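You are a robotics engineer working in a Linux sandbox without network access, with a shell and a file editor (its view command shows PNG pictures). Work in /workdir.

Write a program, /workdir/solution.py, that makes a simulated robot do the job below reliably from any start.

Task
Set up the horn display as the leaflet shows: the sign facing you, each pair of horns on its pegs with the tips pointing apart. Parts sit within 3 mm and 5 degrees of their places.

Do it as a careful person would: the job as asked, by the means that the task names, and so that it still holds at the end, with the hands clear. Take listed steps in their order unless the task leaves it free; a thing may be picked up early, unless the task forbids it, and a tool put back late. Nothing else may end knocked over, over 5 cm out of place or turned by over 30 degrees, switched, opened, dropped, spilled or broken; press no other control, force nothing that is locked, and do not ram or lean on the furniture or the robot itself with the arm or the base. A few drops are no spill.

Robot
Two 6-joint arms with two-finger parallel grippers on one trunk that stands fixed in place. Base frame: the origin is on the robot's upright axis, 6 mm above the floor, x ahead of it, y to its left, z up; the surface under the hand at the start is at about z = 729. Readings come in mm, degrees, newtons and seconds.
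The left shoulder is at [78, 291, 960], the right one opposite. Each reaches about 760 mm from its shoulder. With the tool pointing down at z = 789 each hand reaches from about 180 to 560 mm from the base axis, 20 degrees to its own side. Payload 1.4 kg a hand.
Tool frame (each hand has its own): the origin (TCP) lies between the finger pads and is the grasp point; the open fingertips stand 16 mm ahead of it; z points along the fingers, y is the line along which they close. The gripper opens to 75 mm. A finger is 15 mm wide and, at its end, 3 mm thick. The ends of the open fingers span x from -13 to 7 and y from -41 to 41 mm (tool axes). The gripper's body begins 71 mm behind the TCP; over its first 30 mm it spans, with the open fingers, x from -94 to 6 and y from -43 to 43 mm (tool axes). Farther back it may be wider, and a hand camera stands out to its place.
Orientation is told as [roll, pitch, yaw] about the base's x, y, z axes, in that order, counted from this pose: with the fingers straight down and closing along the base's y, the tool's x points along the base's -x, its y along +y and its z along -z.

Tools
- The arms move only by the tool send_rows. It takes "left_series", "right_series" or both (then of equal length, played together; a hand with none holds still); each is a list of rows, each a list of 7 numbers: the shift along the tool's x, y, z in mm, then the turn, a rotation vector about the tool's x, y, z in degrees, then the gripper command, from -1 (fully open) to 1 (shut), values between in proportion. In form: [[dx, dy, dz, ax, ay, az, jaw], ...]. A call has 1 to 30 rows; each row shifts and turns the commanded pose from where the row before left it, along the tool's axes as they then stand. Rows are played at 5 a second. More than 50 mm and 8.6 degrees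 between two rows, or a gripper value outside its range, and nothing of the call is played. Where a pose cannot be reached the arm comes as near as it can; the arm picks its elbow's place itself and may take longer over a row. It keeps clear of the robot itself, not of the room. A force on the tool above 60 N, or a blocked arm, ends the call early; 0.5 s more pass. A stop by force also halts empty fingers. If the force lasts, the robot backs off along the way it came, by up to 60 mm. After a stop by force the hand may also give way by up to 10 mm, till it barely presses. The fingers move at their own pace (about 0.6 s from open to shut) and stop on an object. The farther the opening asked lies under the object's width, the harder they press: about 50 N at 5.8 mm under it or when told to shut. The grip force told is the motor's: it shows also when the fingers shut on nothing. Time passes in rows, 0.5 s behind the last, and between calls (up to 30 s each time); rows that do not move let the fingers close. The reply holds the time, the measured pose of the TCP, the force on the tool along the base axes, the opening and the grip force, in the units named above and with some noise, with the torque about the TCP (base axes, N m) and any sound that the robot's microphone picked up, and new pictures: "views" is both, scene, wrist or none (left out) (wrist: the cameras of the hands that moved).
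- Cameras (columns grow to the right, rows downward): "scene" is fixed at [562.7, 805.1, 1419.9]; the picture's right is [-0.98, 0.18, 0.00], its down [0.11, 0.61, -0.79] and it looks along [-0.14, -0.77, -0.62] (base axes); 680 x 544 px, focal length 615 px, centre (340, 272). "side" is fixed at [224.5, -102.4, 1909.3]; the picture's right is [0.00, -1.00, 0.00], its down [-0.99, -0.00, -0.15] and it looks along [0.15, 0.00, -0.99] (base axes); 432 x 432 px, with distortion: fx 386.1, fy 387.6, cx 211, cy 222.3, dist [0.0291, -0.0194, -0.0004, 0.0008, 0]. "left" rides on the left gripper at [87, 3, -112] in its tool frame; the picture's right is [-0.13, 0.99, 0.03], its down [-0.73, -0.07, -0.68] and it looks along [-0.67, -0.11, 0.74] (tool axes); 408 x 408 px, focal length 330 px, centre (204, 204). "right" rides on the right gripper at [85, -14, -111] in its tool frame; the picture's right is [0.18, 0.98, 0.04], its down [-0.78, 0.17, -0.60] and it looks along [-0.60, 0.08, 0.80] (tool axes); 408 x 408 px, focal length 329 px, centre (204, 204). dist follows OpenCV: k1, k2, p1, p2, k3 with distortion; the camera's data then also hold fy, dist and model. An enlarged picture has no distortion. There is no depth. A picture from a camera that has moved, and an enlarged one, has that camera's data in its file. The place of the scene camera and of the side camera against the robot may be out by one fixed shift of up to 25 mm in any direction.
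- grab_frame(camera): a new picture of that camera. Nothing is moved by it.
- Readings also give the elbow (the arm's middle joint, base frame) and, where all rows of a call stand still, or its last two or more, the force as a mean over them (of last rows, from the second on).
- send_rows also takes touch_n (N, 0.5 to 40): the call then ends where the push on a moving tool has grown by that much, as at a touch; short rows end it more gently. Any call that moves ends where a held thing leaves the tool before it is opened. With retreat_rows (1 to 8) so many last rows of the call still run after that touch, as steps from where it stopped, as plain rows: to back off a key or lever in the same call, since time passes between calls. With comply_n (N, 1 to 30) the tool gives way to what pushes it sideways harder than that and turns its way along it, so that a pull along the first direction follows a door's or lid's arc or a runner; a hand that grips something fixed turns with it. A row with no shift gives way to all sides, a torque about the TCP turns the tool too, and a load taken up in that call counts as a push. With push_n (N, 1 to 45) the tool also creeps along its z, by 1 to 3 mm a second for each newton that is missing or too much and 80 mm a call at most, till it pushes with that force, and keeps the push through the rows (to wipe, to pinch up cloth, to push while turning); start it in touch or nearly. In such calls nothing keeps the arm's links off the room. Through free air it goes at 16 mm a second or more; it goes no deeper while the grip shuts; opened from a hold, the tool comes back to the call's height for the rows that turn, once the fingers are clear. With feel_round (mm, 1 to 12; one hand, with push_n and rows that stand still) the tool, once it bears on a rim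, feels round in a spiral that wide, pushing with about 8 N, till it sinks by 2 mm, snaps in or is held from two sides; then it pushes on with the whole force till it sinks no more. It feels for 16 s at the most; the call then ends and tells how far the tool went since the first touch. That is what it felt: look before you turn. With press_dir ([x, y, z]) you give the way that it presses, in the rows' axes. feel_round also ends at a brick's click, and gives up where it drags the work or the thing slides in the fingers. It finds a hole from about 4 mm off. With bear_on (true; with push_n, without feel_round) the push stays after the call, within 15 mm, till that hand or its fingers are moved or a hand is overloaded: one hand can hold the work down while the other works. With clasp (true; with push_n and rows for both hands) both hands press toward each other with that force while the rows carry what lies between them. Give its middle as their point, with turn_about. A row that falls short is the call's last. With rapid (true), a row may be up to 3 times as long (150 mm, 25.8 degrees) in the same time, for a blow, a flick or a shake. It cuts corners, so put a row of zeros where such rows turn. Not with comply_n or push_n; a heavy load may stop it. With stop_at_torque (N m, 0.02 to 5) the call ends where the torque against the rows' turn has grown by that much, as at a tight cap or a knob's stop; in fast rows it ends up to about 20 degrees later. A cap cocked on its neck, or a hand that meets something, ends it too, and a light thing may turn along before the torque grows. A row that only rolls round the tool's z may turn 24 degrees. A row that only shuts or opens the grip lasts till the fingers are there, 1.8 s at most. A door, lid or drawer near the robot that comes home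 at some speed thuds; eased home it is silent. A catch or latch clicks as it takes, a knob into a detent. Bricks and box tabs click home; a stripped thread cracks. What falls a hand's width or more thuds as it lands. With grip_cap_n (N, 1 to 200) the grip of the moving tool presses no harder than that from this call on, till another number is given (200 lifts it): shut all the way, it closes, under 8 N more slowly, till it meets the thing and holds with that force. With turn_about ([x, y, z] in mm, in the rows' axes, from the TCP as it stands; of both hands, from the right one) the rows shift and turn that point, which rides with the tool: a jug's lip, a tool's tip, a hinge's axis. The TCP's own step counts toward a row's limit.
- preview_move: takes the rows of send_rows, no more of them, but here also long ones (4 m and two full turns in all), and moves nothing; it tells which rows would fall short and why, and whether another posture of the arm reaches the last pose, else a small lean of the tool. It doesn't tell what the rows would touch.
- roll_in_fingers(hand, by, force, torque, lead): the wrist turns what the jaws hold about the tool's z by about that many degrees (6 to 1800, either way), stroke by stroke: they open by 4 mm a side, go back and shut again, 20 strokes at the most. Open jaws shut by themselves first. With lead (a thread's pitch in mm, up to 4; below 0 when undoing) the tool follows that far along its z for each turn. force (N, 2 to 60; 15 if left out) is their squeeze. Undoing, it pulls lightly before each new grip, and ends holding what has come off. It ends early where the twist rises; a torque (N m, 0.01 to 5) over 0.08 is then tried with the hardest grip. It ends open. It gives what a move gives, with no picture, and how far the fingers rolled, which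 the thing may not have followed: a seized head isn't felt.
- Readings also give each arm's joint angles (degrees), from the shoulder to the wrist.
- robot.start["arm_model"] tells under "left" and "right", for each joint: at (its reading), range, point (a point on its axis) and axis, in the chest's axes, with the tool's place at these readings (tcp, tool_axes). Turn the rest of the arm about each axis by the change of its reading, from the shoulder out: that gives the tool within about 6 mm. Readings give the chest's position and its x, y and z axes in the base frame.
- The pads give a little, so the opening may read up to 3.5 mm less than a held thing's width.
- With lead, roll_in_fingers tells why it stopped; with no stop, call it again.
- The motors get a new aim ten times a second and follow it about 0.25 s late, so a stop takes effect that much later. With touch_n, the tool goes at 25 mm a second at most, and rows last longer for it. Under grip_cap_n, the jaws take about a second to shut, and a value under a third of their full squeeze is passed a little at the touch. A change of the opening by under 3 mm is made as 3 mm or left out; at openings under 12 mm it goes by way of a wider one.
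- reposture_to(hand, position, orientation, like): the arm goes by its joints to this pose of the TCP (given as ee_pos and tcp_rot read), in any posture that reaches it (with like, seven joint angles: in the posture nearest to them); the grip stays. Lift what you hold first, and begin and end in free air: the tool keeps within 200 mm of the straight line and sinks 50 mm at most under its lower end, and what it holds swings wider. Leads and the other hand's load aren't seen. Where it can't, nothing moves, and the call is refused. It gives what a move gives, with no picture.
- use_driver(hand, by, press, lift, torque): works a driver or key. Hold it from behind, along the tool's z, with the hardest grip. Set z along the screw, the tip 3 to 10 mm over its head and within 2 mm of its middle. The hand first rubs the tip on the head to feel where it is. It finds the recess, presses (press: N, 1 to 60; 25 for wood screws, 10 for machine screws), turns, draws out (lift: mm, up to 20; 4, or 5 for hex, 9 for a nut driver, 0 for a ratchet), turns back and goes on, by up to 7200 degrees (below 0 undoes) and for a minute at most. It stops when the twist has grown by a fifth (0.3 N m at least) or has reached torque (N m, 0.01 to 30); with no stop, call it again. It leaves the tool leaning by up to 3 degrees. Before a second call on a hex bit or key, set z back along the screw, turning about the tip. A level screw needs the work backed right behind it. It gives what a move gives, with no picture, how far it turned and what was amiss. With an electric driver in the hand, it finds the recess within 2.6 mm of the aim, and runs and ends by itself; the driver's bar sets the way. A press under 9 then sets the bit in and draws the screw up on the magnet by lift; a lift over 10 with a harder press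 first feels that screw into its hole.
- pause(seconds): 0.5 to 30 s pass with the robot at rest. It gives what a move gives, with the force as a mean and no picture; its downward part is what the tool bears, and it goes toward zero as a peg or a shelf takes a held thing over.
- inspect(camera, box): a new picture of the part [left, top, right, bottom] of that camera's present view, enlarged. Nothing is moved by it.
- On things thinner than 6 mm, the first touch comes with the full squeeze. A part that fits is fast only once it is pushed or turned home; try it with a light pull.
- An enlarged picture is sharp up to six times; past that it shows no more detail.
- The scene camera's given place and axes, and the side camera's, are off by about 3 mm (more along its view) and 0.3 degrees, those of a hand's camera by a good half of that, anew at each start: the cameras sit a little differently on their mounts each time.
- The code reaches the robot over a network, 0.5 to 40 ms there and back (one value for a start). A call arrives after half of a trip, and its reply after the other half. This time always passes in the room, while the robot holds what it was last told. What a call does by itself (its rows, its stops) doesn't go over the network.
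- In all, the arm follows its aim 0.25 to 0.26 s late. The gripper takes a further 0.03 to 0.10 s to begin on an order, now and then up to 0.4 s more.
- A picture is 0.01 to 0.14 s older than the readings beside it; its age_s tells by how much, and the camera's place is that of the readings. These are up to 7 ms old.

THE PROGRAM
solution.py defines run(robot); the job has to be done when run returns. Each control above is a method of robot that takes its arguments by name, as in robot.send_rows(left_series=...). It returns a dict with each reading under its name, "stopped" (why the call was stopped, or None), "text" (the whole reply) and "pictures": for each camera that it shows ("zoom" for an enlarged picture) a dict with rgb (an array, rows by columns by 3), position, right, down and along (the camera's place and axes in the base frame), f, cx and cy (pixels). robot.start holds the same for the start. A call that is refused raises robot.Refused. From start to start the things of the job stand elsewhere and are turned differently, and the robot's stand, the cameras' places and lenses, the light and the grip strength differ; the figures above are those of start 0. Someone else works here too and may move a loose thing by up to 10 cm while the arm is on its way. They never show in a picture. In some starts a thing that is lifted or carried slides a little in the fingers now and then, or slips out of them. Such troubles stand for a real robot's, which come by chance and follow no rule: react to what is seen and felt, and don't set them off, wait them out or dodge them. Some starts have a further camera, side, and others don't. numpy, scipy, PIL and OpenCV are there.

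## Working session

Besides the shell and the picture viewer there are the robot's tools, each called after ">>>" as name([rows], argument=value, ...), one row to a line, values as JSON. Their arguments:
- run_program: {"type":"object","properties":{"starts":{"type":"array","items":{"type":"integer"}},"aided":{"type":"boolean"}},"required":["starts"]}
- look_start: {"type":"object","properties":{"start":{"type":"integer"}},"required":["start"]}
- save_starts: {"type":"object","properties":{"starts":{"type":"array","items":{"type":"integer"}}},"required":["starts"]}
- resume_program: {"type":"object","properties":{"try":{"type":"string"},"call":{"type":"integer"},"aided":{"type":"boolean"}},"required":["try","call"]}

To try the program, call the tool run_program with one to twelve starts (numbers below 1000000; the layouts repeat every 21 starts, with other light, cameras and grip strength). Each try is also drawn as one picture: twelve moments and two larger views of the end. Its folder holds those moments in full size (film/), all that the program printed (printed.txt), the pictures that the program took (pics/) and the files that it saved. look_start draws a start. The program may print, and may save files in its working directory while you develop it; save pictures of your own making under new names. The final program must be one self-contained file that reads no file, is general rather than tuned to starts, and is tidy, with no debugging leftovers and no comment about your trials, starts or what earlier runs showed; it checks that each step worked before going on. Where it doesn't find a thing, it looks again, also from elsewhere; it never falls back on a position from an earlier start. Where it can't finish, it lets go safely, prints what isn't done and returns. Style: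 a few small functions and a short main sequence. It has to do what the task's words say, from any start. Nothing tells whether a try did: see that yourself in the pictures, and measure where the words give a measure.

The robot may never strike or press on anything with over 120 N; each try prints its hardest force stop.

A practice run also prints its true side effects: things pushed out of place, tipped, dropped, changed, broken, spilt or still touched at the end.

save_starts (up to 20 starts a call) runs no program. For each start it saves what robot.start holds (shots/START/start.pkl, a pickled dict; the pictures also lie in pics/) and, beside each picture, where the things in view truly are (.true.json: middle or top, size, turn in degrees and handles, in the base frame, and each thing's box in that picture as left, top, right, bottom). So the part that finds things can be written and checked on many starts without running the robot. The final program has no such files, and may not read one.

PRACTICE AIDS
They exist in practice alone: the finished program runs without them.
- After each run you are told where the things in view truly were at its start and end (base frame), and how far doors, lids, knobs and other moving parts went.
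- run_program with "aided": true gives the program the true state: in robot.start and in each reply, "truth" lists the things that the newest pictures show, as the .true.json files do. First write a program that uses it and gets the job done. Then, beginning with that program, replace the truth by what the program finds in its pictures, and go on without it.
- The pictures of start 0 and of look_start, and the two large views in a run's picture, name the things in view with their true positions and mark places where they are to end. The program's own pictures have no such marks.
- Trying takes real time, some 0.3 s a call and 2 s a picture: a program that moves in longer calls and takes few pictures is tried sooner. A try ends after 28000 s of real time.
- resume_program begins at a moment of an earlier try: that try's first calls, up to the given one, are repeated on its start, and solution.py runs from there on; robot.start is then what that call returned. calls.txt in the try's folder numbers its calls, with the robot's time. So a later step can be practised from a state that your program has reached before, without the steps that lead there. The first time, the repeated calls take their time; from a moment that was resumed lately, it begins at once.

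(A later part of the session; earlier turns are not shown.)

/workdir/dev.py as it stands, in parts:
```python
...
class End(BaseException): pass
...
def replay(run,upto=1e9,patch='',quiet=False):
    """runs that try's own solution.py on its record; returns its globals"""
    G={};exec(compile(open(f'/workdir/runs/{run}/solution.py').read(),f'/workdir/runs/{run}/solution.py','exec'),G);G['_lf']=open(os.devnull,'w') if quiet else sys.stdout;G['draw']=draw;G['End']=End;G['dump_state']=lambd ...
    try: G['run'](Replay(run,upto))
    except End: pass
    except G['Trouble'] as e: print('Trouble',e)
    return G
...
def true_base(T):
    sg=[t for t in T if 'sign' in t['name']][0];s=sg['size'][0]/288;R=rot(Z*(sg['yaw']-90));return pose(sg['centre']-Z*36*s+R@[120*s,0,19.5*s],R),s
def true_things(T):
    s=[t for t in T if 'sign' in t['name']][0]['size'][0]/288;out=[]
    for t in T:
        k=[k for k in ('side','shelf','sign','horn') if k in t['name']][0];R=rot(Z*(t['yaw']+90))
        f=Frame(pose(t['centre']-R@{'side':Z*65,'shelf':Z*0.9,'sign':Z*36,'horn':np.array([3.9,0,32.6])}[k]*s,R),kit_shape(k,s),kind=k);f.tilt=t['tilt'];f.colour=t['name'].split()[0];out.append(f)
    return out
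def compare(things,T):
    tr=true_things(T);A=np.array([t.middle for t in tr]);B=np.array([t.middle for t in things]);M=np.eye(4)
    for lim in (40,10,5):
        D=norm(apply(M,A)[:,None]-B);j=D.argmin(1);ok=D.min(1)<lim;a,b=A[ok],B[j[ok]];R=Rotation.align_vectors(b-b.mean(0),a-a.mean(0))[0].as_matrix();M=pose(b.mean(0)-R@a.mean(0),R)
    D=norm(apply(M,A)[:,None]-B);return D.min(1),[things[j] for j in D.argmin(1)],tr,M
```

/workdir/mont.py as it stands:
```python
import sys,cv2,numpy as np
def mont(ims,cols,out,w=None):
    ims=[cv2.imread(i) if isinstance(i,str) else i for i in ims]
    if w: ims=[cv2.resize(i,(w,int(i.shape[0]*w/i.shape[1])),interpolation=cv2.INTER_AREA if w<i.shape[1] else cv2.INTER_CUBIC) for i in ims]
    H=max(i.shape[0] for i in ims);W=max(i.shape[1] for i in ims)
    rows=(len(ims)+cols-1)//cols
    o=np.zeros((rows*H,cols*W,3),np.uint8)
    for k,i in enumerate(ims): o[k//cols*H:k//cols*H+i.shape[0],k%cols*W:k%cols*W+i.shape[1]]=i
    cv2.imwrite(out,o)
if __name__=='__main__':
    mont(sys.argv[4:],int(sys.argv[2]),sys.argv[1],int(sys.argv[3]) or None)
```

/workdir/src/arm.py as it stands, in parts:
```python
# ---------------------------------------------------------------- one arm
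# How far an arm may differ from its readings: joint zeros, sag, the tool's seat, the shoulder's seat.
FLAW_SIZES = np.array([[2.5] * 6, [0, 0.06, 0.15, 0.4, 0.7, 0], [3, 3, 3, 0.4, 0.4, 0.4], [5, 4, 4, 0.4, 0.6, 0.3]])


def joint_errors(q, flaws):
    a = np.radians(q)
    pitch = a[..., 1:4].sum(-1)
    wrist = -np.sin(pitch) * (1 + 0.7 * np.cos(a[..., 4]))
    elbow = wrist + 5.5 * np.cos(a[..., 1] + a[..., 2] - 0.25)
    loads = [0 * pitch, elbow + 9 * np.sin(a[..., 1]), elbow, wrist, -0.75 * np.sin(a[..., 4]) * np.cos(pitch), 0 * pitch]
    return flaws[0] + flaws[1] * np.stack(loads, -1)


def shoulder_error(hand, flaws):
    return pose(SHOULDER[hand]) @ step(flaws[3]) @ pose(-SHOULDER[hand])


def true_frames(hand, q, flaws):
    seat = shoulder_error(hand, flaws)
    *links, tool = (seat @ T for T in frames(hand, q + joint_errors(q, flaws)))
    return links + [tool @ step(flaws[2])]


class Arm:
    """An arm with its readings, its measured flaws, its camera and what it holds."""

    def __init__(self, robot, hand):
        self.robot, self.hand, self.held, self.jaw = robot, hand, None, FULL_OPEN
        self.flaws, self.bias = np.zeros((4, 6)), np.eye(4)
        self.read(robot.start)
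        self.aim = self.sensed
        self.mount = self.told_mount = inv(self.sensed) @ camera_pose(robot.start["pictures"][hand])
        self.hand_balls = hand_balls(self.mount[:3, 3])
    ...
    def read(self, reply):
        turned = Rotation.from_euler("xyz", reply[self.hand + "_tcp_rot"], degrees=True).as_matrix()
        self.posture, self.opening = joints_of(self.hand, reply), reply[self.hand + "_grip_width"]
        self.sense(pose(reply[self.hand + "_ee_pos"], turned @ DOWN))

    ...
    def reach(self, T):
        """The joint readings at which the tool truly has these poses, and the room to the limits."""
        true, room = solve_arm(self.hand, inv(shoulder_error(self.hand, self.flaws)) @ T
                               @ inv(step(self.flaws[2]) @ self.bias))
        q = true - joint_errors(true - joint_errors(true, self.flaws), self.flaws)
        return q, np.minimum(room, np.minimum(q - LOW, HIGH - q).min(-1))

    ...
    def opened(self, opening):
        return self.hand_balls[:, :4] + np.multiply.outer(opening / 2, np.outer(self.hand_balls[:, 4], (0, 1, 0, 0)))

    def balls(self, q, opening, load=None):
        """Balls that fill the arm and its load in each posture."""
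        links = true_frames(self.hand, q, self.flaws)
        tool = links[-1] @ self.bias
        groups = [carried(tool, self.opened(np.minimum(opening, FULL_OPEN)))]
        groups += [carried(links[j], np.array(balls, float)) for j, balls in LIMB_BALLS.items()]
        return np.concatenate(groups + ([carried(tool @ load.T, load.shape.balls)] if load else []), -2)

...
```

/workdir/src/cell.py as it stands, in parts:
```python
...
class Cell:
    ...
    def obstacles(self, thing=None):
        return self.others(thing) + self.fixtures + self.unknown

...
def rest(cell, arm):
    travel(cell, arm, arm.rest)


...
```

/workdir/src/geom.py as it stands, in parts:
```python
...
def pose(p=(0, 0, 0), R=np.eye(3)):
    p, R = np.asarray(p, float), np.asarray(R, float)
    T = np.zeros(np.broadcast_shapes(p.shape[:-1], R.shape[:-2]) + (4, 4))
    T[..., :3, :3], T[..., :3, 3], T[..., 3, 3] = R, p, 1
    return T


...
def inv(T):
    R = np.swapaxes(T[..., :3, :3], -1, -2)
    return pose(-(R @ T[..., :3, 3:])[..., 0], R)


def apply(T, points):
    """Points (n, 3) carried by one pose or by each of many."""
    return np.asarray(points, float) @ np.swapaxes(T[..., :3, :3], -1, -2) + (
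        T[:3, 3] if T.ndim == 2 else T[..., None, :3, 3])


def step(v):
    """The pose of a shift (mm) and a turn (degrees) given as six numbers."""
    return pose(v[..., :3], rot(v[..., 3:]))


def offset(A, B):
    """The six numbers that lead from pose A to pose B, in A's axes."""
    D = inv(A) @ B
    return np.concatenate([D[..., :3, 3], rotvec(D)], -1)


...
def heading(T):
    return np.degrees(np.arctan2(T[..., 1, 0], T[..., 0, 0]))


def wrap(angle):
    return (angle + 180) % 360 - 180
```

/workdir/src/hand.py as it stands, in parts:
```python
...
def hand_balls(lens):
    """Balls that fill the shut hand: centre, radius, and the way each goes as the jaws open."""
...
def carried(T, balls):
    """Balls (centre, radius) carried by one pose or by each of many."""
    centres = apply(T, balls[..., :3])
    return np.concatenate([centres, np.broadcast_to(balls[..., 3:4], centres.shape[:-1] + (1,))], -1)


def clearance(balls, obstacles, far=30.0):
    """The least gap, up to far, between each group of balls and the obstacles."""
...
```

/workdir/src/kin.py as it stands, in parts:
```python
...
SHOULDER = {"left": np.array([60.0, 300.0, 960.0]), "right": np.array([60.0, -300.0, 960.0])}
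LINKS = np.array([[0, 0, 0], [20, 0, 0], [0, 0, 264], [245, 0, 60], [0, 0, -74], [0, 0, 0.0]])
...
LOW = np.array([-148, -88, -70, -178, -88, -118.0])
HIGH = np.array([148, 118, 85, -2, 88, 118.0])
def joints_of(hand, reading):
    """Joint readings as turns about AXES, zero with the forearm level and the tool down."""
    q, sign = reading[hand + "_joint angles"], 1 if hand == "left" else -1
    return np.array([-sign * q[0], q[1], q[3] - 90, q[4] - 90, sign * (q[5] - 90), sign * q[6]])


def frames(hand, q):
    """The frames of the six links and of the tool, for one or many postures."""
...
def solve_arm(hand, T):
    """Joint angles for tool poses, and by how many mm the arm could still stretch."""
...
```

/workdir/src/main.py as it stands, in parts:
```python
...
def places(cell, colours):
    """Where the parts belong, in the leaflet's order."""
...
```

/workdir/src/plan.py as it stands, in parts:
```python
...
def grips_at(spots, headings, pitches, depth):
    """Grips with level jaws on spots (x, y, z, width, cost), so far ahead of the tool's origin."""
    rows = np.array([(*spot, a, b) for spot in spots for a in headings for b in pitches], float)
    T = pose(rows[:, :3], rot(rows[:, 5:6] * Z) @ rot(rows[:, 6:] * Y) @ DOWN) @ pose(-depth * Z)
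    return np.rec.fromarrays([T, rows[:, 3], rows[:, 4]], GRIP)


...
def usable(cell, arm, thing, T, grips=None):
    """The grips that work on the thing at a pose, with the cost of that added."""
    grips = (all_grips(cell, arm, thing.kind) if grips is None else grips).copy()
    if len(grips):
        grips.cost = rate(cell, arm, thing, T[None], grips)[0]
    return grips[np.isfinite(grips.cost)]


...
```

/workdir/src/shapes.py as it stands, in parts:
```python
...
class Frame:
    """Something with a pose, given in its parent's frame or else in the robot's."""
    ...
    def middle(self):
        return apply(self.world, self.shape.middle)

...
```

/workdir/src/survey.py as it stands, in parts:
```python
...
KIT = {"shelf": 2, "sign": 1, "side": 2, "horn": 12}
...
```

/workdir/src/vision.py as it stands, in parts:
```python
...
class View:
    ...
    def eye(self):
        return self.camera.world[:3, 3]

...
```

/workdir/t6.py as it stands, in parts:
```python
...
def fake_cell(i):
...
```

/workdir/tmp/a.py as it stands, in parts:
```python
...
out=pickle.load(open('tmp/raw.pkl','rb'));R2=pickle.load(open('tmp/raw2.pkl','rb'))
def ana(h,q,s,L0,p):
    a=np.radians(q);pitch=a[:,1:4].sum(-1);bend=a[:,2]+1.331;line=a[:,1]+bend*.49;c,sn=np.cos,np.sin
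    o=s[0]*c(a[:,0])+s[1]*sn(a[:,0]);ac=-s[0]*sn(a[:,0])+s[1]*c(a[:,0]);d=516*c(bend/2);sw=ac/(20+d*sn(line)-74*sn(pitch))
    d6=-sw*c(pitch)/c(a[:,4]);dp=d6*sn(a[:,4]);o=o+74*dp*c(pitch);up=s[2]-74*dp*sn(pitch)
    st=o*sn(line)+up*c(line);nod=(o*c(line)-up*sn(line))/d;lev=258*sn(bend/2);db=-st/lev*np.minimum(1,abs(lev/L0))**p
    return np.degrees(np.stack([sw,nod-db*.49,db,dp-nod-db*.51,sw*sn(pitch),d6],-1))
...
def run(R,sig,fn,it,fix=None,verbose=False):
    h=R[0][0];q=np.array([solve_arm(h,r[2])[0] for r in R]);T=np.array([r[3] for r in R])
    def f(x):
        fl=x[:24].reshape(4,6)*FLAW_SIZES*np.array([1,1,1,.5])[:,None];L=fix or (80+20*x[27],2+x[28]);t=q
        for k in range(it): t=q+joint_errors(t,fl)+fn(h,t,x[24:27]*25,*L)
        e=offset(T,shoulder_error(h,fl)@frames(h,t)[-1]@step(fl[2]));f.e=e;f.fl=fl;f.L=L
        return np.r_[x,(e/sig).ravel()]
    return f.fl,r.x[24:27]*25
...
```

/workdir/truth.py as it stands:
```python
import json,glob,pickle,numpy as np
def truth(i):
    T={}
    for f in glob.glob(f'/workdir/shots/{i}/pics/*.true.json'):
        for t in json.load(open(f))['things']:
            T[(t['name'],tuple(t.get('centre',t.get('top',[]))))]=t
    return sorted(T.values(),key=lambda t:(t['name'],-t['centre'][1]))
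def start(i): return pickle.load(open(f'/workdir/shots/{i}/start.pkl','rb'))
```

```bash
cd /workdir && sed -n 1,21p tmp/b.py > tmp/a.py && cat >> tmp/a.py <<'E'
    return f.fl,r.x[24:27]*25
from truth import start
for i in out:
    for h in SHOULDER:
        A=[r for r in out[i] if r[0]==h]
        fl,s=run(A,np.array([1.5]*3+[.3]*3),ana,1,(100,2))
        q=joints_of(h,start(i))
        print('   q0',q,'disp',frames(h,q+fl[0])[-1][:3,3]-frames(h,q)[-1][:3,3],'with sag',frames(h,q+joint_errors(q,fl))[-1][:3,3]-frames(h,q)[-1][:3,3])
E
python - < tmp/a.py
```

```text
left ana 1 cost 13.5 rms [1.  0.9 0.5 0.1 0.1 0.1] s [11.7 -3.8 -3.1] [100   2] [-0.6  0.1  0.2  3.3  2.  -1.3] [0.0, 0.02, 0.06, 0.06, 0.22, -0.0] [-0.9 -0.5 -0.2 -0.1 -0.2  0. ] [ 3.  -0.9  1.3  0.2 -0.5 -0. ]
   q0 [-27.2   9.2   0.8 -10.1  -0.3  27.1] disp [-11.7  10.3   0.8] with sag [-12.7  10.8  -1. ]
right ana 1 cost 5.2 rms [0.4 0.7 0.3 0.1 0.1 0.1] s [-4.8 -0.5  0.4] [100   2] [-0.1 -0.2 -0.1 -1.4  0.8  1.1] [0.0, 0.03, 0.02, 0.03, 0.15, 0.0] [-1.3  0.5  1.7 -0.1  0.  -0. ] [-0.8 -0.5 -0.3 -0.  -0.1 -0. ]
   q0 [-32.5   4.8  13.7 -18.8  -0.4  32.4] disp [ 6.4 -2.5 -0.1] with sag [ 5.9 -2.2 -1.5]
left ana 1 cost 19.2 rms [0.9 1.2 1.  0.2 0.2 0.3] s [-10.2   3.9  -2.3] [100   2] [ 0.1  0.  -0.3 -2.4 -1.   2.2] [0.0, 0.02, -0.04, -0.03, -0.04, 0.0] [-0.1 -0.8 -0.8 -0.  -0.2 -0. ] [-1.9  0.7 -1.   0.1 -0.2  0. ]
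   q0 [ 37.8   4.7  13.4 -18.5   0.4 -37.6] disp [10.3  3.6 -0.8] with sag [11.1  4.3 -0.3]
right ana 1 cost 14.3 rms [0.6 1.1 0.8 0.2 0.1 0.2] s [ 7.5  1.2 -3.5] [100   2] [ 0.3  0.   0.5  1.8 -1.  -0.9] [-0.0, 0.03, 0.01, 0.27, 0.08, -0.0] [-0.  -0.2 -2.7  0.2 -0.   0. ] [ 2.1  0.2  0.7 -0.2 -0.3  0. ]
   q0 [-28.9   4.6  14.2 -19.1  -0.5  28.9] disp [-9.2  4.  -0.2] with sag [-9.3  4.  -1. ]
left ana 1 cost 10.0 rms [0.5 0.9 0.6 0.1 0.1 0.1] s [-3.4 -4.9  0.8] [100   2] [ 0.   0.5 -0.2 -0.8  0.8 -2.7] [0.0, 0.01, 0.04, 0.25, 0.2, -0.0] [-0.2  0.4  0.2 -0.1 -0.2  0.1] [-0.7  0.1 -0.1  0.2 -0.4  0. ]
   q0 [ 16.6   6.2  11.5 -17.7   0.5 -16.4] disp [ 3.8  5.7 -1.7] with sag [ 2.8  5.5 -2.8]
right ana 1 cost 15.1 rms [0.7 1.2 0.9 0.2 0.2 0.2] s [21.8 -4.  -0.4] [100   2] [-0.1 -0.3  1.1  4.1  1.  -0.1] [-0.0, 0.03, 0.05, 0.28, 0.19, 0.0] [-1.1  0.6  0.9 -0.1  0.1 -0. ] [ 0.2  0.3 -0.1  0.1 -0.2 -0. ]
   q0 [  3.6   5.6  11.7 -17.6   0.2  -3.5] disp [-21.9   1.    1.2] with sag [-23.1   0.9  -0.3]
```

```bash
cd /workdir && sed -n 1,8p tmp/b.py > tmp/a.py && cat >> tmp/a.py <<'E'
np.set_printoptions(precision=2,suppress=True,linewidth=200)
HOME=np.array([0,5,13,-18,0,0.])
def run(R,sig,SZ,L=(100,2),sag=0):
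    h=R[0][0];q=np.array([solve_arm(h,r[2])[0] for r in R]);T=np.array([r[3] for r in R])
    def f(x):
        fl=x[:24].reshape(4,6)*SZ
        s=frames(h,HOME)[-1][:3,3]-frames(h,HOME+(joint_errors(HOME,fl) if sag else fl[0]))[-1][:3,3]
        t=q+joint_errors(q,fl)+ana(h,q,s,*L)
        e=offset(T,shoulder_error(h,fl)@frames(h,t)[-1]@step(fl[2]));f.e=e;f.fl=fl
        return np.r_[x,(e/sig).ravel()]
    r=optimize.least_squares(f,np.zeros(24));f(r.x)
    print(h,'cost %.1f'%r.cost,'rms',np.sqrt((f.e**2).mean(0)),*f.fl)
for SZ in (np.array([[.7,.7,.7,2.5,2.5,2.5],[0,.04,.08,.25,.3,0],[1.5,1.5,1.5,.2,.2,.2],[2,2,2,.3,.3,.3]]),):
  for sag in (0,1):
    A=[r for r in out[2] if r[0]=='right']
    sig=np.array([[1.5]*3+[.3]*3]*len(A)+[[1.5]*3+[1]*3]*18+[[1]*3+[.3]*3]*10)
    run(A+R2,sig,SZ,sag=sag)
    for i in out:
        for h in SHOULDER: run([r for r in out[i] if r[0]==h],np.array([1.5]*3+[.3]*3),SZ,sag=sag)
E
python - < tmp/a.py
```

```text
right cost 149.3 rms [2.   1.52 1.97 0.54 0.27 0.41] [-0.33 -0.27 -0.65  5.96  1.    0.01] [0.   0.   0.07 0.33 0.18 0.  ] [-1.13  0.73 -0.85 -0.02  0.12 -0.02] [ 0.05  0.71  0.32  0.09 -0.12 -0.13]
left cost 14.8 rms [1.05 1.03 0.45 0.11 0.13 0.15] [-0.61  0.09 -0.    3.31  1.9  -1.26] [-0.    0.02  0.09  0.03  0.1  -0.  ] [-0.67 -0.42 -0.35 -0.04 -0.15  0.02] [ 1.31 -0.43  0.85  0.37 -0.39 -0.04]
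right cost 6.2 rms [0.4  0.72 0.37 0.15 0.1  0.07] [-0.09 -0.13  0.06 -1.45  0.81  1.14] [-0.    0.03 -0.    0.01  0.04  0.  ] [-1.13  0.52  1.18 -0.05  0.02 -0.01] [ 0.2  -0.03 -0.9  -0.02 -0.07  0.05]
left cost 20.1 rms [0.94 1.25 0.93 0.17 0.23 0.27] [ 0.11 -0.05 -0.2  -2.63 -0.99  2.26] [ 0.    0.02 -0.02 -0.03  0.01 -0.  ] [-0.28 -0.74 -0.02 -0.01 -0.14 -0.  ] [-0.46  0.83 -2.11  0.16 -0.14  0.04]
right cost 15.9 rms [0.61 1.28 0.75 0.18 0.13 0.19] [ 0.37  0.16 -0.03  1.79 -0.98 -0.97] [ 0.    0.02  0.06  0.18  0.02 -0.  ] [-0.36 -0.18 -1.39  0.17 -0.04  0.  ] [ 1.26 -0.17  0.1  -0.36 -0.24  0.01]
left cost 10.5 rms [0.55 0.88 0.49 0.1  0.13 0.15] [ 0.03  0.3  -0.04 -0.86  0.79 -2.76] [ 0.    0.02  0.02  0.16  0.06 -0.  ] [-0.24  0.37  0.07 -0.06 -0.18  0.01] [-0.18 -0.18 -0.72  0.37 -0.34 -0.02]
right cost 16.4 rms [0.78 1.11 0.99 0.18 0.18 0.23] [-0.04 -0.25  0.55  4.66  0.96 -0.06] [-0.    0.02  0.05  0.17  0.05  0.  ] [-0.86  0.58  0.31 -0.13  0.08 -0.02] [ 0.23 -0.79 -0.01  0.17 -0.15 -0.1 ]
right cost 152.7 rms [1.98 1.54 2.03 0.55 0.28 0.42] [-0.3  -0.17 -0.51  6.    1.01  0.  ] [ 0.   -0.01  0.02  0.38  0.15  0.  ] [-1.05  0.85 -0.85 -0.02  0.14 -0.02] [-1.25  0.84 -0.41  0.06 -0.01 -0.16]
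left cost 16.5 rms [1.12 1.27 0.44 0.11 0.14 0.16] [-0.71  0.14  0.05  3.39  1.88 -1.19] [-0.    0.01  0.04  0.08  0.08  0.  ] [-0.61 -0.38 -0.17 -0.01 -0.15  0.02] [-0.1  -0.24 -0.49  0.47 -0.36 -0.01]
right cost 6.3 rms [0.39 0.7  0.36 0.15 0.1  0.07] [-0.09 -0.12  0.03 -1.51  0.8   1.14] [0.   0.03 0.01 0.01 0.03 0.  ] [-1.14  0.52  1.3  -0.05  0.02 -0.01] [ 0.25 -0.04 -1.32 -0.02 -0.05  0.04]
left cost 20.2 rms [0.94 1.27 0.93 0.17 0.23 0.27] [ 0.13 -0.01 -0.19 -2.61 -0.99  2.24] [ 0.    0.02 -0.03 -0.04  0.01  0.  ] [-0.31 -0.75  0.04 -0.02 -0.14 -0.  ] [-0.05  0.83 -2.15  0.16 -0.14  0.04]
right cost 17.0 rms [0.64 1.43 0.74 0.19 0.13 0.19] [ 0.46  0.26 -0.03  1.88 -0.97 -1.04] [ 0.    0.02  0.02  0.22 -0.01  0.  ] [-0.37 -0.14 -1.19  0.16 -0.04  0.  ] [ 0.18 -0.41 -0.92 -0.42 -0.17 -0.01]
left cost 10.7 rms [0.55 0.87 0.48 0.1  0.13 0.15] [ 0.01  0.34 -0.07 -0.85  0.79 -2.74] [0.   0.02 0.02 0.17 0.05 0.  ] [-0.26  0.3   0.21 -0.06 -0.18  0.01] [-0.5  -0.06 -1.26  0.39 -0.33 -0.01]
right cost 16.6 rms [0.73 1.16 0.97 0.18 0.18 0.23] [-0.04 -0.23  0.54  4.6   0.97 -0.06] [-0.    0.02  0.05  0.18  0.04  0.  ] [-0.91  0.58  0.41 -0.13  0.09 -0.02] [-0.85 -0.79 -0.93  0.16 -0.12 -0.1 ]
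```

```bash
cd /workdir && cat > tmp/a.py <<'E'
import re
s=open('src/arm.py').read()
a=s.index('# How far an arm may differ');b=s.index('def shoulder_error')
s=s[:a]+'''# How far an arm may differ from its readings: joint zeros, sag, the tool's seat, the shoulder's seat.
FLAW_SIZES = np.array([[0.7, 0.7, 0.7, 3, 3, 3], [0, 0.04, 0.08, 0.25, 0.3, 0],
                       [1.5, 1.5, 1.5, 0.25, 0.25, 0.25], [2, 2, 2, 0.3, 0.3, 0.3]])
HOME = np.array([0.0, 5, 13, -18, 0, 0])


def shifting(q, shift):
    """The joint turns that shift the tool a little without turning it, as far as the elbow allows."""
    a, cos, sin = np.moveaxis(np.radians(q), -1, 0), np.cos, np.sin
    pitch, bend = a[1] + a[2] + a[3], a[2] + np.arctan2(LINKS[3, 0], LINKS[3, 2])
    lean, length, lever = a[1] + 0.49 * bend, 516 * cos(bend / 2), 258 * sin(bend / 2)
    swing = (shift[1] * cos(a[0]) - shift[0] * sin(a[0])) / np.maximum(20 + length * sin(lean) - 74 * sin(pitch), 60)
    roll = -swing * cos(pitch) / np.maximum(cos(a[4]), 0.2)
    tip = roll * sin(a[4])
    out = shift[0] * cos(a[0]) + shift[1] * sin(a[0]) + 74 * tip * cos(pitch)
    up = shift[2] - 74 * tip * sin(pitch)
    nod = (out * cos(lean) - up * sin(lean)) / np.maximum(length, 60)
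    fold = -(out * sin(lean) + up * cos(lean)) * lever / np.maximum(lever, 100) ** 2
    return np.degrees(np.stack([swing, nod - 0.49 * fold, fold, tip - nod - 0.51 * fold, swing * sin(pitch), roll], -1))


def joint_errors(q, flaws):
    """By how much the joints differ from their readings, which are right for the tool's place at home."""
    a = np.radians(q)
    pitch = a[..., 1:4].sum(-1)
    wrist = -np.sin(pitch) * (1 + 0.7 * np.cos(a[..., 4]))
    elbow = wrist + 5.5 * np.cos(a[..., 1] + a[..., 2] - 0.25)
    loads = [0 * pitch, elbow + 9 * np.sin(a[..., 1]), elbow, wrist, -0.75 * np.sin(a[..., 4]) * np.cos(pitch), 0 * pitch]
    return flaws[0] + flaws[1] * np.stack(loads, -1) + shifting(q, -flaws[0] @ HOME_LEVERS)


'''+s[b:]
s=s.replace("HOME = np.array([0.0, 5, 13, -18, 0, 0])\n","HOME = np.array([0.0, 5, 13, -18, 0, 0])\nHOME_LEVERS = (frames(\"left\", HOME + np.eye(6))[-1] - frames(\"left\", HOME)[-1])[:, :3, 3]\n")
s=s.replace("""        q = true - joint_errors(true - joint_errors(true, self.flaws), self.flaws)
""","""        q = true - self.flaws[0]
        for _ in range(4):
            q = true - joint_errors(q, self.flaws)
""")
open('src/arm.py','w').write(s)
E
python - < tmp/a.py; cat > tmp/a.py <<'E'
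from dev import *
np.set_printoptions(precision=2,suppress=True,linewidth=200)
print(HOME_LEVERS)
# re-adjust recorded surveys with the new model
for i in (0,1,2):
    G=replay(f'010_start{i}',patch='''
_r=refine
def refine(c,s):
    global SS,NN
    NN=globals().get('NN',0)+1
    _r(c,s);SS=s
    if NN==3: raise End()
''',quiet=True)
    c=G['cell'];S=G['SS']
    e,m,tr,M=compare([t for t in c.things if t.kind in KIT],[t for t in truth(i) if 'horn' not in t['name']]);print('old',e,offset(np.eye(4),M),c.scale,true_base(truth(i))[1])
    for k in('joint_errors','FLAW_SIZES'): G[k]=globals()[k]
    for a in c.arms: a.flaws=a.flaws*np.array([1,0,0,0])[:,None]*[0,0,0,1,1,1]
    t=time.time();G['adjust'](c,S);print(time.time()-t);G['adjust'](c,S);G['_r'](c,S)
    e,m,tr,M=compare([t for t in c.things if t.kind in KIT],[t for t in truth(i) if 'horn' not in t['name']]);print('new',e,offset(np.eye(4),M),c.scale,(M@true_base(truth(i))[0]-true_base(truth(i))[0])[:3,3])
    for a in c.arms: print(*a.flaws)
E
python - < tmp/a.py
```

```text
[[-0.04  4.37  0.  ]
 [ 0.04  0.   -4.02]
 [-4.55  0.   -3.58]
 [-4.19  0.    0.8 ]
 [ 0.    2.9   0.03]
 [ 0.01 -0.77  0.  ]]
old [0.9 1.  0.4 1.7 0.9] [-6.  -1.1  5.4 -0.  -0.   1.8] 1.0339885123955417 1.0381944444444444
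0.5009787082672119
new [0.9 1.  0.4 1.6 0.8] [-2.2  0.2  0.4 -0.   0.   0.1] 1.034951864712683 [-1.9  1.4  0.4]
[-1.  -0.3 -1.1  4.1  2.  -1.1] [ 0.   0.   0.2 -0.1  0.2  0. ] [ 0.1 -0.3 -0.8 -0.  -0.3  0.1] [ 2.7 -0.3  1.4  0.1 -0.6  0.2]
[-0.6 -0.5  0.3 -1.2  0.8  1.3] [ 0.   0.1 -0.1  0.1  0.2 -0. ] [-1.2  0.8 -0.2  0.   0.1  0. ] [-2.7  0.2 -1.4 -0.2 -0.2  0.5]
old [1.2 0.8 1.4 0.8 1.1] [ 5.9  1.9 -1.7  0.1 -0.2 -1.6] 0.9651572742374359 0.9652777777777778
0.5515120029449463
new [1.1 1.  1.2 0.7 1.2] [ 1.8  3.5  0.3  0.1 -0.1 -0.4] 0.9655346393310074 [-0.5 -1.2  1.6]
[-0.1 -0.4  0.7 -2.8 -0.9  2.4] [-0.   0.  -0.1  0.1  0.4  0. ] [ 0.5 -0.5 -0.9  0.  -0.1 -0. ] [-1.   0.2 -1.2  0.2 -0.2 -0.2]
[ 0.2  0.4 -0.4  1.8 -0.9 -1. ] [-0.   0.   0.1  0.2  0.1  0. ] [-0.2 -0.4 -2.1  0.1 -0.   0. ] [ 1.1 -0.   1.2 -0.3 -0.4 -0.1]
old [0.6 0.7 0.3 0.5 0.9] [-9.9  4.9  2.5  0.   0.  -2. ] 0.9732487114615103 0.9756944444444444
0.616462230682373
new [0.6 0.5 0.1 1.1 1.3] [-1.9  0.1  0.5 -0.   0.  -0. ] 0.9767862280380418 [-1.5  0.2  0.4]
[-0.4  0.7 -0.1 -1.1  0.7 -2.6] [-0.   0.   0.1  0.1  0.2 -0. ] [ 0.4  0.3 -1.3 -0.1 -0.1  0.1] [ 0.8 -0.5 -0.6  0.1 -0.7  0.3]
[-0.1 -0.2 -0.2  5.6  0.9 -0.1] [-0.   0.   0.1  0.2  0.2  0. ] [-0.3 -0.1 -1.4 -0.2  0.1 -0. ] [-0.8  0.4  0.7 -0.  -0.3 -0.1]
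```

```bash
cd /workdir
(python t6.py 0 1 2 3 4 5 6 7 8 9 10 > tmp/p1.txt 2>&1 & python t6.py 11 12 13 14 15 16 17 18 19 20 > tmp/p2.txt 2>&1; wait); cat tmp/p1.txt tmp/p2.txt
```

```text
0 siRh4(0) siFAIL[ 529. -338.] shR2 shR3 siFAIL[ 418. -123.] Ls4R1 Rs4R1 L2 Ls4L2 Ls4L1 R2 _Ls9L2 R4 R2 L4 _FAIL[ 663. -549.] t11
1 siRh4(0) siLh6(0) shR2 shFAIL[ 380. -199.] siFAIL[444. -45.] Ls4L1 R2 L3 L3 R1 L2 L3 R3 R1 R2 R2 t6
2 siR4 siLh4(0) shR2 shR2 siRh4(2) R2 R2 R2 Rs4R1 Ls4L2 R2 R2 R2 R1 R2 L4 t8
3 siRh4(0) siR4 shR2 shR2 siR3 L2 R2 Ls4L2 Ls5L2 R2 R2 R2 R2 L2 _Rs8R1 L2 t8
4 siRh4(0) siR4 shR2 shR2 siLh5(2) L3 R1 L3 R4 R2 L2 R2 L2 R2 L2 L3 t6
5 siR3 siR5 shR1 shR2 siR2 R1 R2 Rs4L1 R4 R2 R3 _Ls8L1 L2 R3 L1 L2 t7
6 siRh4(1) siLh4(0) shR2 shR9 siFAIL[ 434. -101.] L3 Ls4R1 R4 Ls5L2 L1 R2 _Ls5L2 R2 L1 R2 R4 t9
7 siL2 siLh5(1) shL2 shL2 siFAIL[387. 113.] L1 L1 Rs5L2 L2 L2 L1 L4 L4 Rs4R1 R2 R2 t8
8 siR3 siR4 shR1 shR2 siR1 L3 R1 R2 Ls5R2 R2 R2 _Rs11R1 _L15 R2 R2 R3 t9
9 siRh4(0) siLh4(0) shR2 shL3 siLh4(2) R2 R3 L3 L2 L1 L1 R3 R2 L2 _Rs9R2 L2 t9
10 siRh4(0) siLh4(0) shL2 shFAIL[ 438. -140.] siFAIL[463.  37.] L3 Ls5L2 R2 R3 Ls3L1 R3 L4 L2 Ls3L1 R2 L2 t9
11 siLh4(0) siR6 shR1 shR2 siFAIL[ 387. -123.] L2 R1 R2 Rs4R1 L2 Ls5R1 _FAIL[759. 177.] R1 L4 R2 L2 t8
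12 siRh4(0) siR4 shR2 shR3 siLh5(2) L2 L2 _Rs11R3 L2 R2 _Rs11R3 Ls4L2 R3 R2 R3 L2 t8
13 siRh4(0) siR4 shR1 shR2 siR4 L3 R2 L2 Rs4R2 _Ls13L1 L2 _FAIL[291. 375.] R2 R2 _Rs28Rs8R2 R3 t10
14 siRh4(0) siLh4(0) shR1 shFAIL[ 357. -168.] siFAIL[422.  -5.] L1 L2 _Ls15Ls4L1 L3 R1 R2 R3 R3 L1 _FAIL[ 747. -391.] R2 t7
15 siRh4(0) siLh5(0) shR1 shL2 siLh6(4) Ls4L1 L3 R3 L2 L2 L2 L2 R1 R2 R2 _Rs10R1 t10
16 siL4 siR5 shR2 shR2 siRh4(1) L3 R2 R2 Rs4R1 _Ls14L2 R2 R2 R1 L2 L2 L2 t8
17 siLh4(0) siR3 shR2 shR2 siR2 Rs4R1 R2 R3 L2 R3 R2 R3 L4 L1 Ls4L1 L2 t8
18 siRh4(0) siLh4(0) shL2 shL2 siFAIL[391.  26.] L2 Rs4R1 Rs4L1 L2 Ls4L1 R2 L2 R1 R1 R2 L2 t9
19 siRh4(0) siLh6(0) shL1 shFAIL[355. 129.] siFAIL[409. -35.] R1 R4 L2 L3 L4 R3 L4 R2 L3 R2 L2 t7
20 siRh4(0) siR0 shR2 shL4 siFAIL[418.  17.] Rs4R1 Ls4R2 R3 Ls6L2 L2 L2 R2 L3 R2 L2 R2 t9
```

```bash
cd /workdir && cat > tmp/a.py <<'E'
from dev import *
np.set_printoptions(precision=0,suppress=True,linewidth=200)
for i in range(24):
    T=truth(i);B,s=true_base(T)
    print(i,B[:3,3],'%.0f %.2f'%(heading(B),s),' '.join('%s%s%+.0f'%(t.kind[:3],apply(inv(B),t.T[:3,3])[:2],wrap(heading(t.T)-heading(B))) for t in true_things(T) if t.kind!='horn'),[ (t.middle[:2]) for t in true_things(T) if t.tilt>20])
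E
python - < tmp/a.py | sed 's/array//g'
```

```text
0 [ 542. -138.  761.] -7 1.04 she[-182.  170.]+0 she[-184. -169.]-180 sig[-125.    0.]-180 sid[ 15. 200.]-180 sid[  12. -200.]-180 [([508., 369.]), ([ 663., -549.])]
1 [560. -53. 761.] -4 0.97 she[-193.  162.]-167 she[-169. -158.]+0 sig[-116.   -0.]-180 sid[ 29. 168.]-178 sid[  13. -184.]-180 []
2 [ 474. -182.  765.] -6 0.98 she[-172.  159.]-180 she[-171. -159.]+0 sig[-117.   -0.]-180 sid[ 12. 188.]-180 sid[   4. -204.]-177 []
3 [ 466. -101.  768.] -8 1.01 she[-193.  144.]-180 she[-192. -185.]-180 sig[-121.    0.]-180 sid[ -4. 200.]-172 sid[ -11. -194.]+177 [([ 272., -565.])]
4 [470. -61. 767.] -9 0.97 she[-169.  158.]-180 she[-170. -157.]-180 sig[-116.    0.]-180 sid[ 14. 186.]-180 sid[  13. -186.]-180 []
5 [ 461. -194.  764.] -10 0.99 she[-174.  162.]-180 she[-176. -162.]-180 sig[-119.    0.]-180 sid[ 14. 190.]-180 sid[  -4. -218.]-172 [([593., 267.])]
6 [ 554. -122.  772.] -10 1.02 she[-195.  156.]+178 she[-188. -156.]-180 sig[-122.   -0.]-180 sid[ 13. 195.]-180 sid[  14. -194.]-180 [([470., 384.])]
7 [505. 136. 770.] 11 1.00 she[-189.  166.]-177 she[-185. -169.]-177 sig[-120.    0.]+180 sid[ 13. 192.]+180 sid[  13. -192.]+0 []
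8 [ 424. -222.  767.] -12 1.00 she[-175.  163.]-180 she[-178. -163.]-180 sig[-120.    0.]-180 sid[ 15. 191.]-180 sid[  12. -194.]-180 [([346., 282.]), ([440., 280.])]
9 [493.  18. 764.] -4 1.04 she[-182.  169.]-180 she[-184. -170.]-180 sig[-125.   -0.]-180 sid[ 15. 197.]-180 sid[  12. -201.]-180 [([ 583., -498.])]
10 [585.  61. 775.] 11 1.03 she[-188.  192.]+178 she[-182. -169.]+180 sig[-124.    0.]+180 sid[ 14. 197.]+180 sid[  12. -200.]+180 []
11 [ 507. -144.  769.] -10 1.01 she[-177.  166.]-179 she[-192. -175.]-177 sig[-122.   -0.]-180 sid[ 14. 193.]-180 sid[  12. -196.]-180 [([759., 177.])]
12 [490. -76. 763.] -13 1.00 she[-176.  165.]-180 she[-177. -163.]-180 sig[-120.   -0.]-180 sid[ 14. 193.]-180 sid[  12. -193.]-180 [([ 607., -398.]), ([ 287., -552.])]
13 [459. -94. 768.] -3 0.97 she[-172.  158.]-180 she[-157. -154.]-179 sig[-116.    0.]-180 sid[ 11. 187.]-180 sid[  14. -184.]-180 [([398., 381.]), ([291., 375.]), ([ 552., -573.])]
14 [546.  -1. 761.] 2 1.03 she[-196.  163.]-179 she[-195. -161.]-174 sig[-124.    0.]+180 sid[ 10. 170.]+178 sid[  15. -199.]+180 [([702., 395.]), ([ 747., -391.])]
15 [489.  58. 773.] 4 0.99 she[-174.  162.]+180 she[-175. -162.]+180 sig[-119.   -0.]+180 sid[ 12. 190.]+180 sid[  12. -191.]+180 [([ 302., -428.])]
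16 [455. -10. 756.] 5 1.02 she[-179.  166.]+180 she[-180. -167.]+180 sig[-122.    0.]+180 sid[ 13. 174.]-174 sid[  12. -195.]+180 [([614., 351.])]
17 [ 468. -110.  759.] -10 0.99 she[-173.  161.]-180 she[-172. -161.]-180 sig[-118.    0.]-180 sid[ 13. 190.]-180 sid[  17. -168.]-175 []
18 [511.  30. 768.] 2 1.00 she[-176.  163.]+180 she[-188. -162.]+180 sig[-120.    0.]+180 sid[ 14. 175.]-179 sid[  14. -191.]+180 []
19 [529. -37. 766.] -1 1.00 she[-177.  163.]-180 she[-194. -155.]+179 sig[-120.    0.]-180 sid[ 11. 193.]-180 sid[  14. -192.]-180 []
20 [534.  19. 755.] 1 0.97 she[-169.  145.]+170 she[-185. -166.]+178 sig[-116.    0.]-180 sid[ 10. 162.]+174 sid[  13. -187.]+0 []
21 [ 542. -138.  761.] -7 1.04 she[-182.  170.]+0 she[-184. -169.]-180 sig[-125.    0.]-180 sid[ 15. 200.]-180 sid[  12. -200.]-180 [([530., 370.]), ([ 669., -595.])]
22 [560. -53. 761.] -4 0.97 she[-193.  162.]-167 she[-169. -158.]+0 sig[-116.   -0.]-180 sid[ 29. 168.]-178 sid[  13. -184.]-180 []
23 [ 474. -182.  765.] -6 0.98 she[-172.  159.]-180 she[-171. -159.]+0 sig[-117.   -0.]-180 sid[ 12. 188.]-180 sid[   4. -204.]-177 []
```

```bash
cd /workdir && cat > tmp/a.py <<'E'
from t6 import *
np.set_printoptions(precision=0,suppress=True,linewidth=200)
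def desc(g): return '(%d,%d|%d,%s|%.0f)'%(*(g.pose@[0,0,4,1])[1:3],np.degrees(np.arctan2(g.pose[1,2],-g.pose[2,2])),'u' if g.pose[2,0]>0 else 'd',g.cost)
for i in (0,1,6,7,10,11,14,18,19,20):
    c=fake_cell(i)
    for a in c.arms: rest(c,a)
    for P in places(c,['white']*6)[:5]:
        t=[t for t in c.things if t.kind==P.kind and t not in c.mounted][0]
        if P.kind=='sign' or P.name=='upper shelf':
            o=''
            for a in c.arms:
                e=usable(c,a,t,t.T);x=usable(c,a,t,P.poses[0])
                o+=' %s in %d out %d '%(a.hand,len(e),len(x))+' '.join(desc(g) for g in x[np.argsort(x.cost)[:3]])
            print(i,P.kind,o)
        t.T=P.poses[0];c.mounted.append(t)
E
python - < tmp/a.py
```

```text
0 shelf  left in 0 out 0  right in 281 out 45 (-19,0|50,d|1) (-19,1|50,d|1) (-19,1|45,d|1)
0 sign  left in 141 out 0  right in 336 out 0 
1 shelf  left in 2 out 0  right in 260 out 4 (-18,0|50,d|3) (-18,1|50,d|4) (-18,0|55,d|7)
1 sign  left in 230 out 0  right in 315 out 0 
6 shelf  left in 66 out 0  right in 407 out 26 (-19,0|50,d|1) (-19,1|50,d|1) (-18,1|45,d|1)
6 sign  left in 176 out 0  right in 304 out 0 
7 shelf  left in 250 out 191 (18,1|-45,d|0) (18,0|-50,d|0) (18,1|-50,d|0) right in 640 out 0 
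7 sign  left in 328 out 12 (40,58|-64,d|1) (40,58|-56,d|1) (40,42|-48,d|2) right in 194 out 0 
10 shelf  left in 8 out 0  right in 256 out 0 
10 sign  left in 220 out 0  right in 217 out 0 
11 shelf  left in 67 out 0  right in 596 out 161 (-18,0|45,d|1) (-18,1|45,d|1) (-33,0|40,d|1)
11 sign  left in 169 out 0  right in 327 out 1 (-40,58|64,d|2)
14 shelf  left in 143 out 0  right in 667 out 0 
14 sign  left in 235 out 0  right in 269 out 0 
18 shelf  left in 177 out 46 (18,0|-50,d|0) (18,1|-50,d|0) (18,0|-45,d|0) right in 409 out 3 (-33,0|45,d|6) (-33,1|45,d|6) (-48,1|45,d|8)
18 sign  left in 313 out 0  right in 248 out 0 
19 shelf  left in 141 out 2 (19,0|-55,d|3) (19,-1|-55,d|5) right in 636 out 14 (-18,0|50,d|1) (-18,1|50,d|1) (-18,1|45,d|1)
19 sign  left in 234 out 0  right in 297 out 0 
20 shelf  left in 174 out 10 (18,0|-50,d|1) (18,1|-50,d|1) (18,1|-45,d|2) right in 548 out 2 (-18,-1|55,d|7) (-18,0|55,d|7)
20 sign  left in 306 out 0  right in 239 out 0 
```

```bash
cd /workdir && cat > tmp/a.py <<'E'
from t6 import *
np.set_printoptions(precision=0,suppress=True,linewidth=200)
for i in (18,10):
    c=fake_cell(i)
    for a in c.arms: rest(c,a)
    for P in places(c,['white']*6)[:5]:
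        t=[t for t in c.things if t.kind==P.kind and t not in c.mounted][0]
        t.T=P.poses[0];c.mounted.append(t)
    a=c.arms[0]
    for h in (90,270):
      for y,z in ((40,58),(120,58),(130,42)):
        o=[]
        for p in (40,56,72,88,104):
            g=grips_at([(0,y,z,6,0)],[h],[p*(1 if h==90 else -1)],4)[0]
            q,room=a.reach(t.T@g.pose);st=solve_arm('left',t.T@g.pose)[1]
            own=clearance(carried(g.pose,a.opened(6)[a.hand_balls[:,2]<-15]),[Frame(np.eye(4),t.shape)])
            o.append('%d:st%.0f q%s own%.0f'%(p,st,q[3:],own))
        print(i,h,y,z,' '.join(o))
E
python - < tmp/a.py
```

```text
18 90 40 58 40:st-4 q[ -6. -39. 104.] own-13 56:st15 q[-28. -55. 105.] own-24 72:st37 q[-52. -70. 114.] own-24 88:st82 q[-129.  -82.  166.] own-24 104:st22 q[-196.  -73. -126.] own-24
18 90 120 58 40:st-4 q[  1. -40.  93.] own2 56:st5 q[-10. -56.  90.] own2 72:st9 q[-14. -72.  86.] own2 88:st-7 q[  6. -88.  71.] own2 104:st-9 q[-209.  -76.  -95.] own2
18 90 130 42 40:st-0 q[  1. -40.  92.] own2 56:st6 q[-11. -56.  88.] own2 72:st6 q[-11. -72.  83.] own5 88:st-33 q[ 26. -87.  48.] own6 104:st-20 q[-215.  -76.  -90.] own2
18 270 40 58 40:st-32 q[ -6. -38. -67.] own2 56:st-5 q[-13. -54. -66.] own2 72:st25 q[-46. -69. -59.] own-2 88:st81 q[-118.  -81.  -13.] own-24 104:st39 q[-199.  -74.   61.] own-24
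18 270 120 58 40:st-22 q[  1. -39. -77.] own2 56:st-8 q[ -1. -56. -80.] own2 72:st3 q[-10. -72. -84.] own2 88:st-6 q[   7.  -88. -100.] own2 104:st2 q[146. -76.  95.] own2
18 270 130 42 40:st-16 q[  0. -39. -79.] own2 56:st-4 q[ -1. -56. -82.] own2 72:st4 q[ -8. -72. -87.] own2 88:st-31 q[  30.  -88. -126.] own5 104:st-7 q[145. -76.  99.] own5
10 90 40 58 40:st-43 q[ -9. -38. 110.] own-18 56:st-19 q[-20. -54. 113.] own-25 72:st9 q[-51. -68. 125.] own-24 88:st43 q[-123.  -77.  171.] own-30 104:st-2 q[-166.  -70. -137.] own-24
10 90 120 58 40:st-36 q[ -3. -40. 100.] own2 56:st-21 q[ -8. -56.  99.] own2 72:st-5 q[-18. -72. 103.] own2 88:st51 q[-108.  -85.  156.] own2 104:st-14 q[-188.  -75. -114.] own2
10 90 130 42 40:st-32 q[ -3. -40.  98.] own2 56:st-19 q[ -8. -56.  97.] own2 72:st-6 q[-17. -72. 100.] own2 88:st48 q[-103.  -86.  150.] own2 104:st-23 q[-193.  -75. -111.] own2
10 270 40 58 40:st-76 q[ -9. -37. -63.] own2 56:st-44 q[-19. -52. -60.] own2 72:st-7 q[-37. -67. -49.] own-5 88:st41 q[-113.  -77.   -9.] own-24 104:st16 q[-176.  -72.   48.] own-24
10 270 120 58 40:st-61 q[ -3. -39. -72.] own2 56:st-39 q[ -8. -55. -72.] own2 72:st-15 q[-17. -71. -69.] own2 88:st47 q[-98. -85. -23.] own2 104:st-2 q[-187.  -75.   74.] own2
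10 270 130 42 40:st-53 q[ -4. -39. -73.] own2 56:st-34 q[ -8. -55. -74.] own2 72:st-14 q[-16. -71. -72.] own2 88:st46 q[-94. -86. -28.] own2 104:st-9 q[-193.  -76.   78.] own2
```

```bash
cd /workdir && cat > tmp/a.py <<'E'
from t6 import *
np.set_printoptions(precision=0,suppress=True,linewidth=200)
for i in (0,1,6,7,9,10,11,14,18,19,20):
    c=fake_cell(i)
    for a in c.arms: rest(c,a)
    for P in places(c,['white']*6)[:5]:
        t=[t for t in c.things if t.kind==P.kind and t not in c.mounted][0]
        t.T=P.poses[0];c.mounted.append(t)
    print(i)
    for a in c.arms:
      for h in (90,270):
        sp=[(0,y,z,6,0) for y in range(-138,139,6) for z in (14,25,36,47,58,64)];ps=range(-120,121,2)
        g=grips_at(np.array(sp)*c.scale,[h],ps,4);lab=np.array([(s[1],s[2],p) for s in sp for p in ps])
        T=np.array([pose(Z*l)@t.T@g.pose for l in (0,30)]);q,st=solve_arm(a.hand,T);st=st.min(0)
        jr=np.minimum(q-LOW,HIGH-q)[...,3:].min((0,2));ok=np.flatnonzero((jr>3)&(st>-25))
        if not len(ok): continue
        ok=ok[clearance(carried(g.pose[ok],a.opened(6)[a.hand_balls[:,2]<-15]),[Frame(np.eye(4),t.shape)])>0]
        if not len(ok): continue
        ok=ok[clearance(a.balls(q[0,ok],np.full(len(ok),20.)),c.obstacles(t))>0]
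        if not len(ok): continue
        o=''
        for m in (abs(lab[ok,1])<100,(abs(lab[ok,1])>=100)&(abs(lab[ok,2])<=90),abs(lab[ok,2])>90):
          if m.any(): j=ok[m][st[ok[m]].argmax()];o+=' %s st%.0f %s |'%(lab[j],st[j],q[0,j,3:])
        print('   ',a.hand,h,o)
E
python - < tmp/a.py
```

```text
0
    left 270  [138  47 -90] st-8 [-103.  -84.   -0.] | [132  47 -92] st-10 [-124.  -83.   18.] |
    right 90  [-36  64 -74] st-20 [-9. 74. 78.] |
1
    left 270  [ 96  47 -90] st8 [-115.  -85.   -0.] | [ 84  64 -92] st4 [-131.  -84.   18.] |
    right 90  [-84  58 -86] st15 [-62.  85.  49.] |
    right 270  [-108   64   84] st-19 [-15.  84. -93.] |
6
    right 90  [-36  64 -74] st-4 [-31.  72.  64.] |
7
    left 90  [90 58 66] st33 [-22. -66.  85.] |
    left 270  [ 36  64 -74] st44 [-45. -73. -66.] |
    right 90  [-120   47  -90] st8 [-113.   85.    0.] | [-108   47  -92] st4 [-132.   84.  -18.] |
9
    left 270  [ 36  64 -74] st-3 [-28. -73. -67.] |
    right 90  [-126   47  -90] st114 [-142.   85.    0.] | [-114   47  -92] st112 [-162.   83.  -17.] |
    right 270  [-138   47   82] st70 [ -66.   81. -113.] |
10
    left 90  [132  47  84] st11 [-48. -83. 113.] |
    left 270  [108  47 -90] st54 [-129.  -85.   -0.] | [102  47 -92] st52 [-150.  -84.   18.] |
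11
    left 270  [132  47 -90] st9 [-114.  -85.   -0.] | [120  47 -92] st6 [-132.  -83.   17.] |
    right 90  [-36  64 -74] st30 [-36.  73.  72.] |
    right 270  [-84  58  58] st18 [-16.  58. -85.] |
14
    left 90  [114  64  84] st6 [-45. -83. 114.] |
    left 270  [ 90  47 -90] st49 [-129.  -84.   -0.] | [ 90  58 -92] st46 [-151.  -84.   20.] |
18
    left 90  [108  64  84] st19 [-31. -84.  94.] |
    left 270  [ 90  47 -86] st49 [-70. -85. -51.] |
    right 90  [-96  47 -90] st66 [-133.   85.    0.] | [-84  47 -92] st63 [-153.   83.  -18.] |
    right 270  [-108   64   82] st20 [ -50.   81. -113.] |
19
    left 90  [120  58  82] st7 [-46. -81. 114.] |
    left 270  [108  47 -90] st52 [-130.  -85.   -0.] | [ 96  47 -92] st49 [-150.  -83.   18.] |
    right 90  [-90  36 -84] st-1 [-27.  84.  74.] |
20
    left 90  [108  64  84] st2 [-30. -84. 101.] |
    left 270  [ 84  58 -86] st34 [-76. -84. -43.] |
    right 90  [-90  47 -90] st51 [-131.   85.    0.] | [-84  64 -92] st47 [-150.   84.  -19.] |
    right 270  [-114   64   84] st9 [ -49.   83. -114.] |
```

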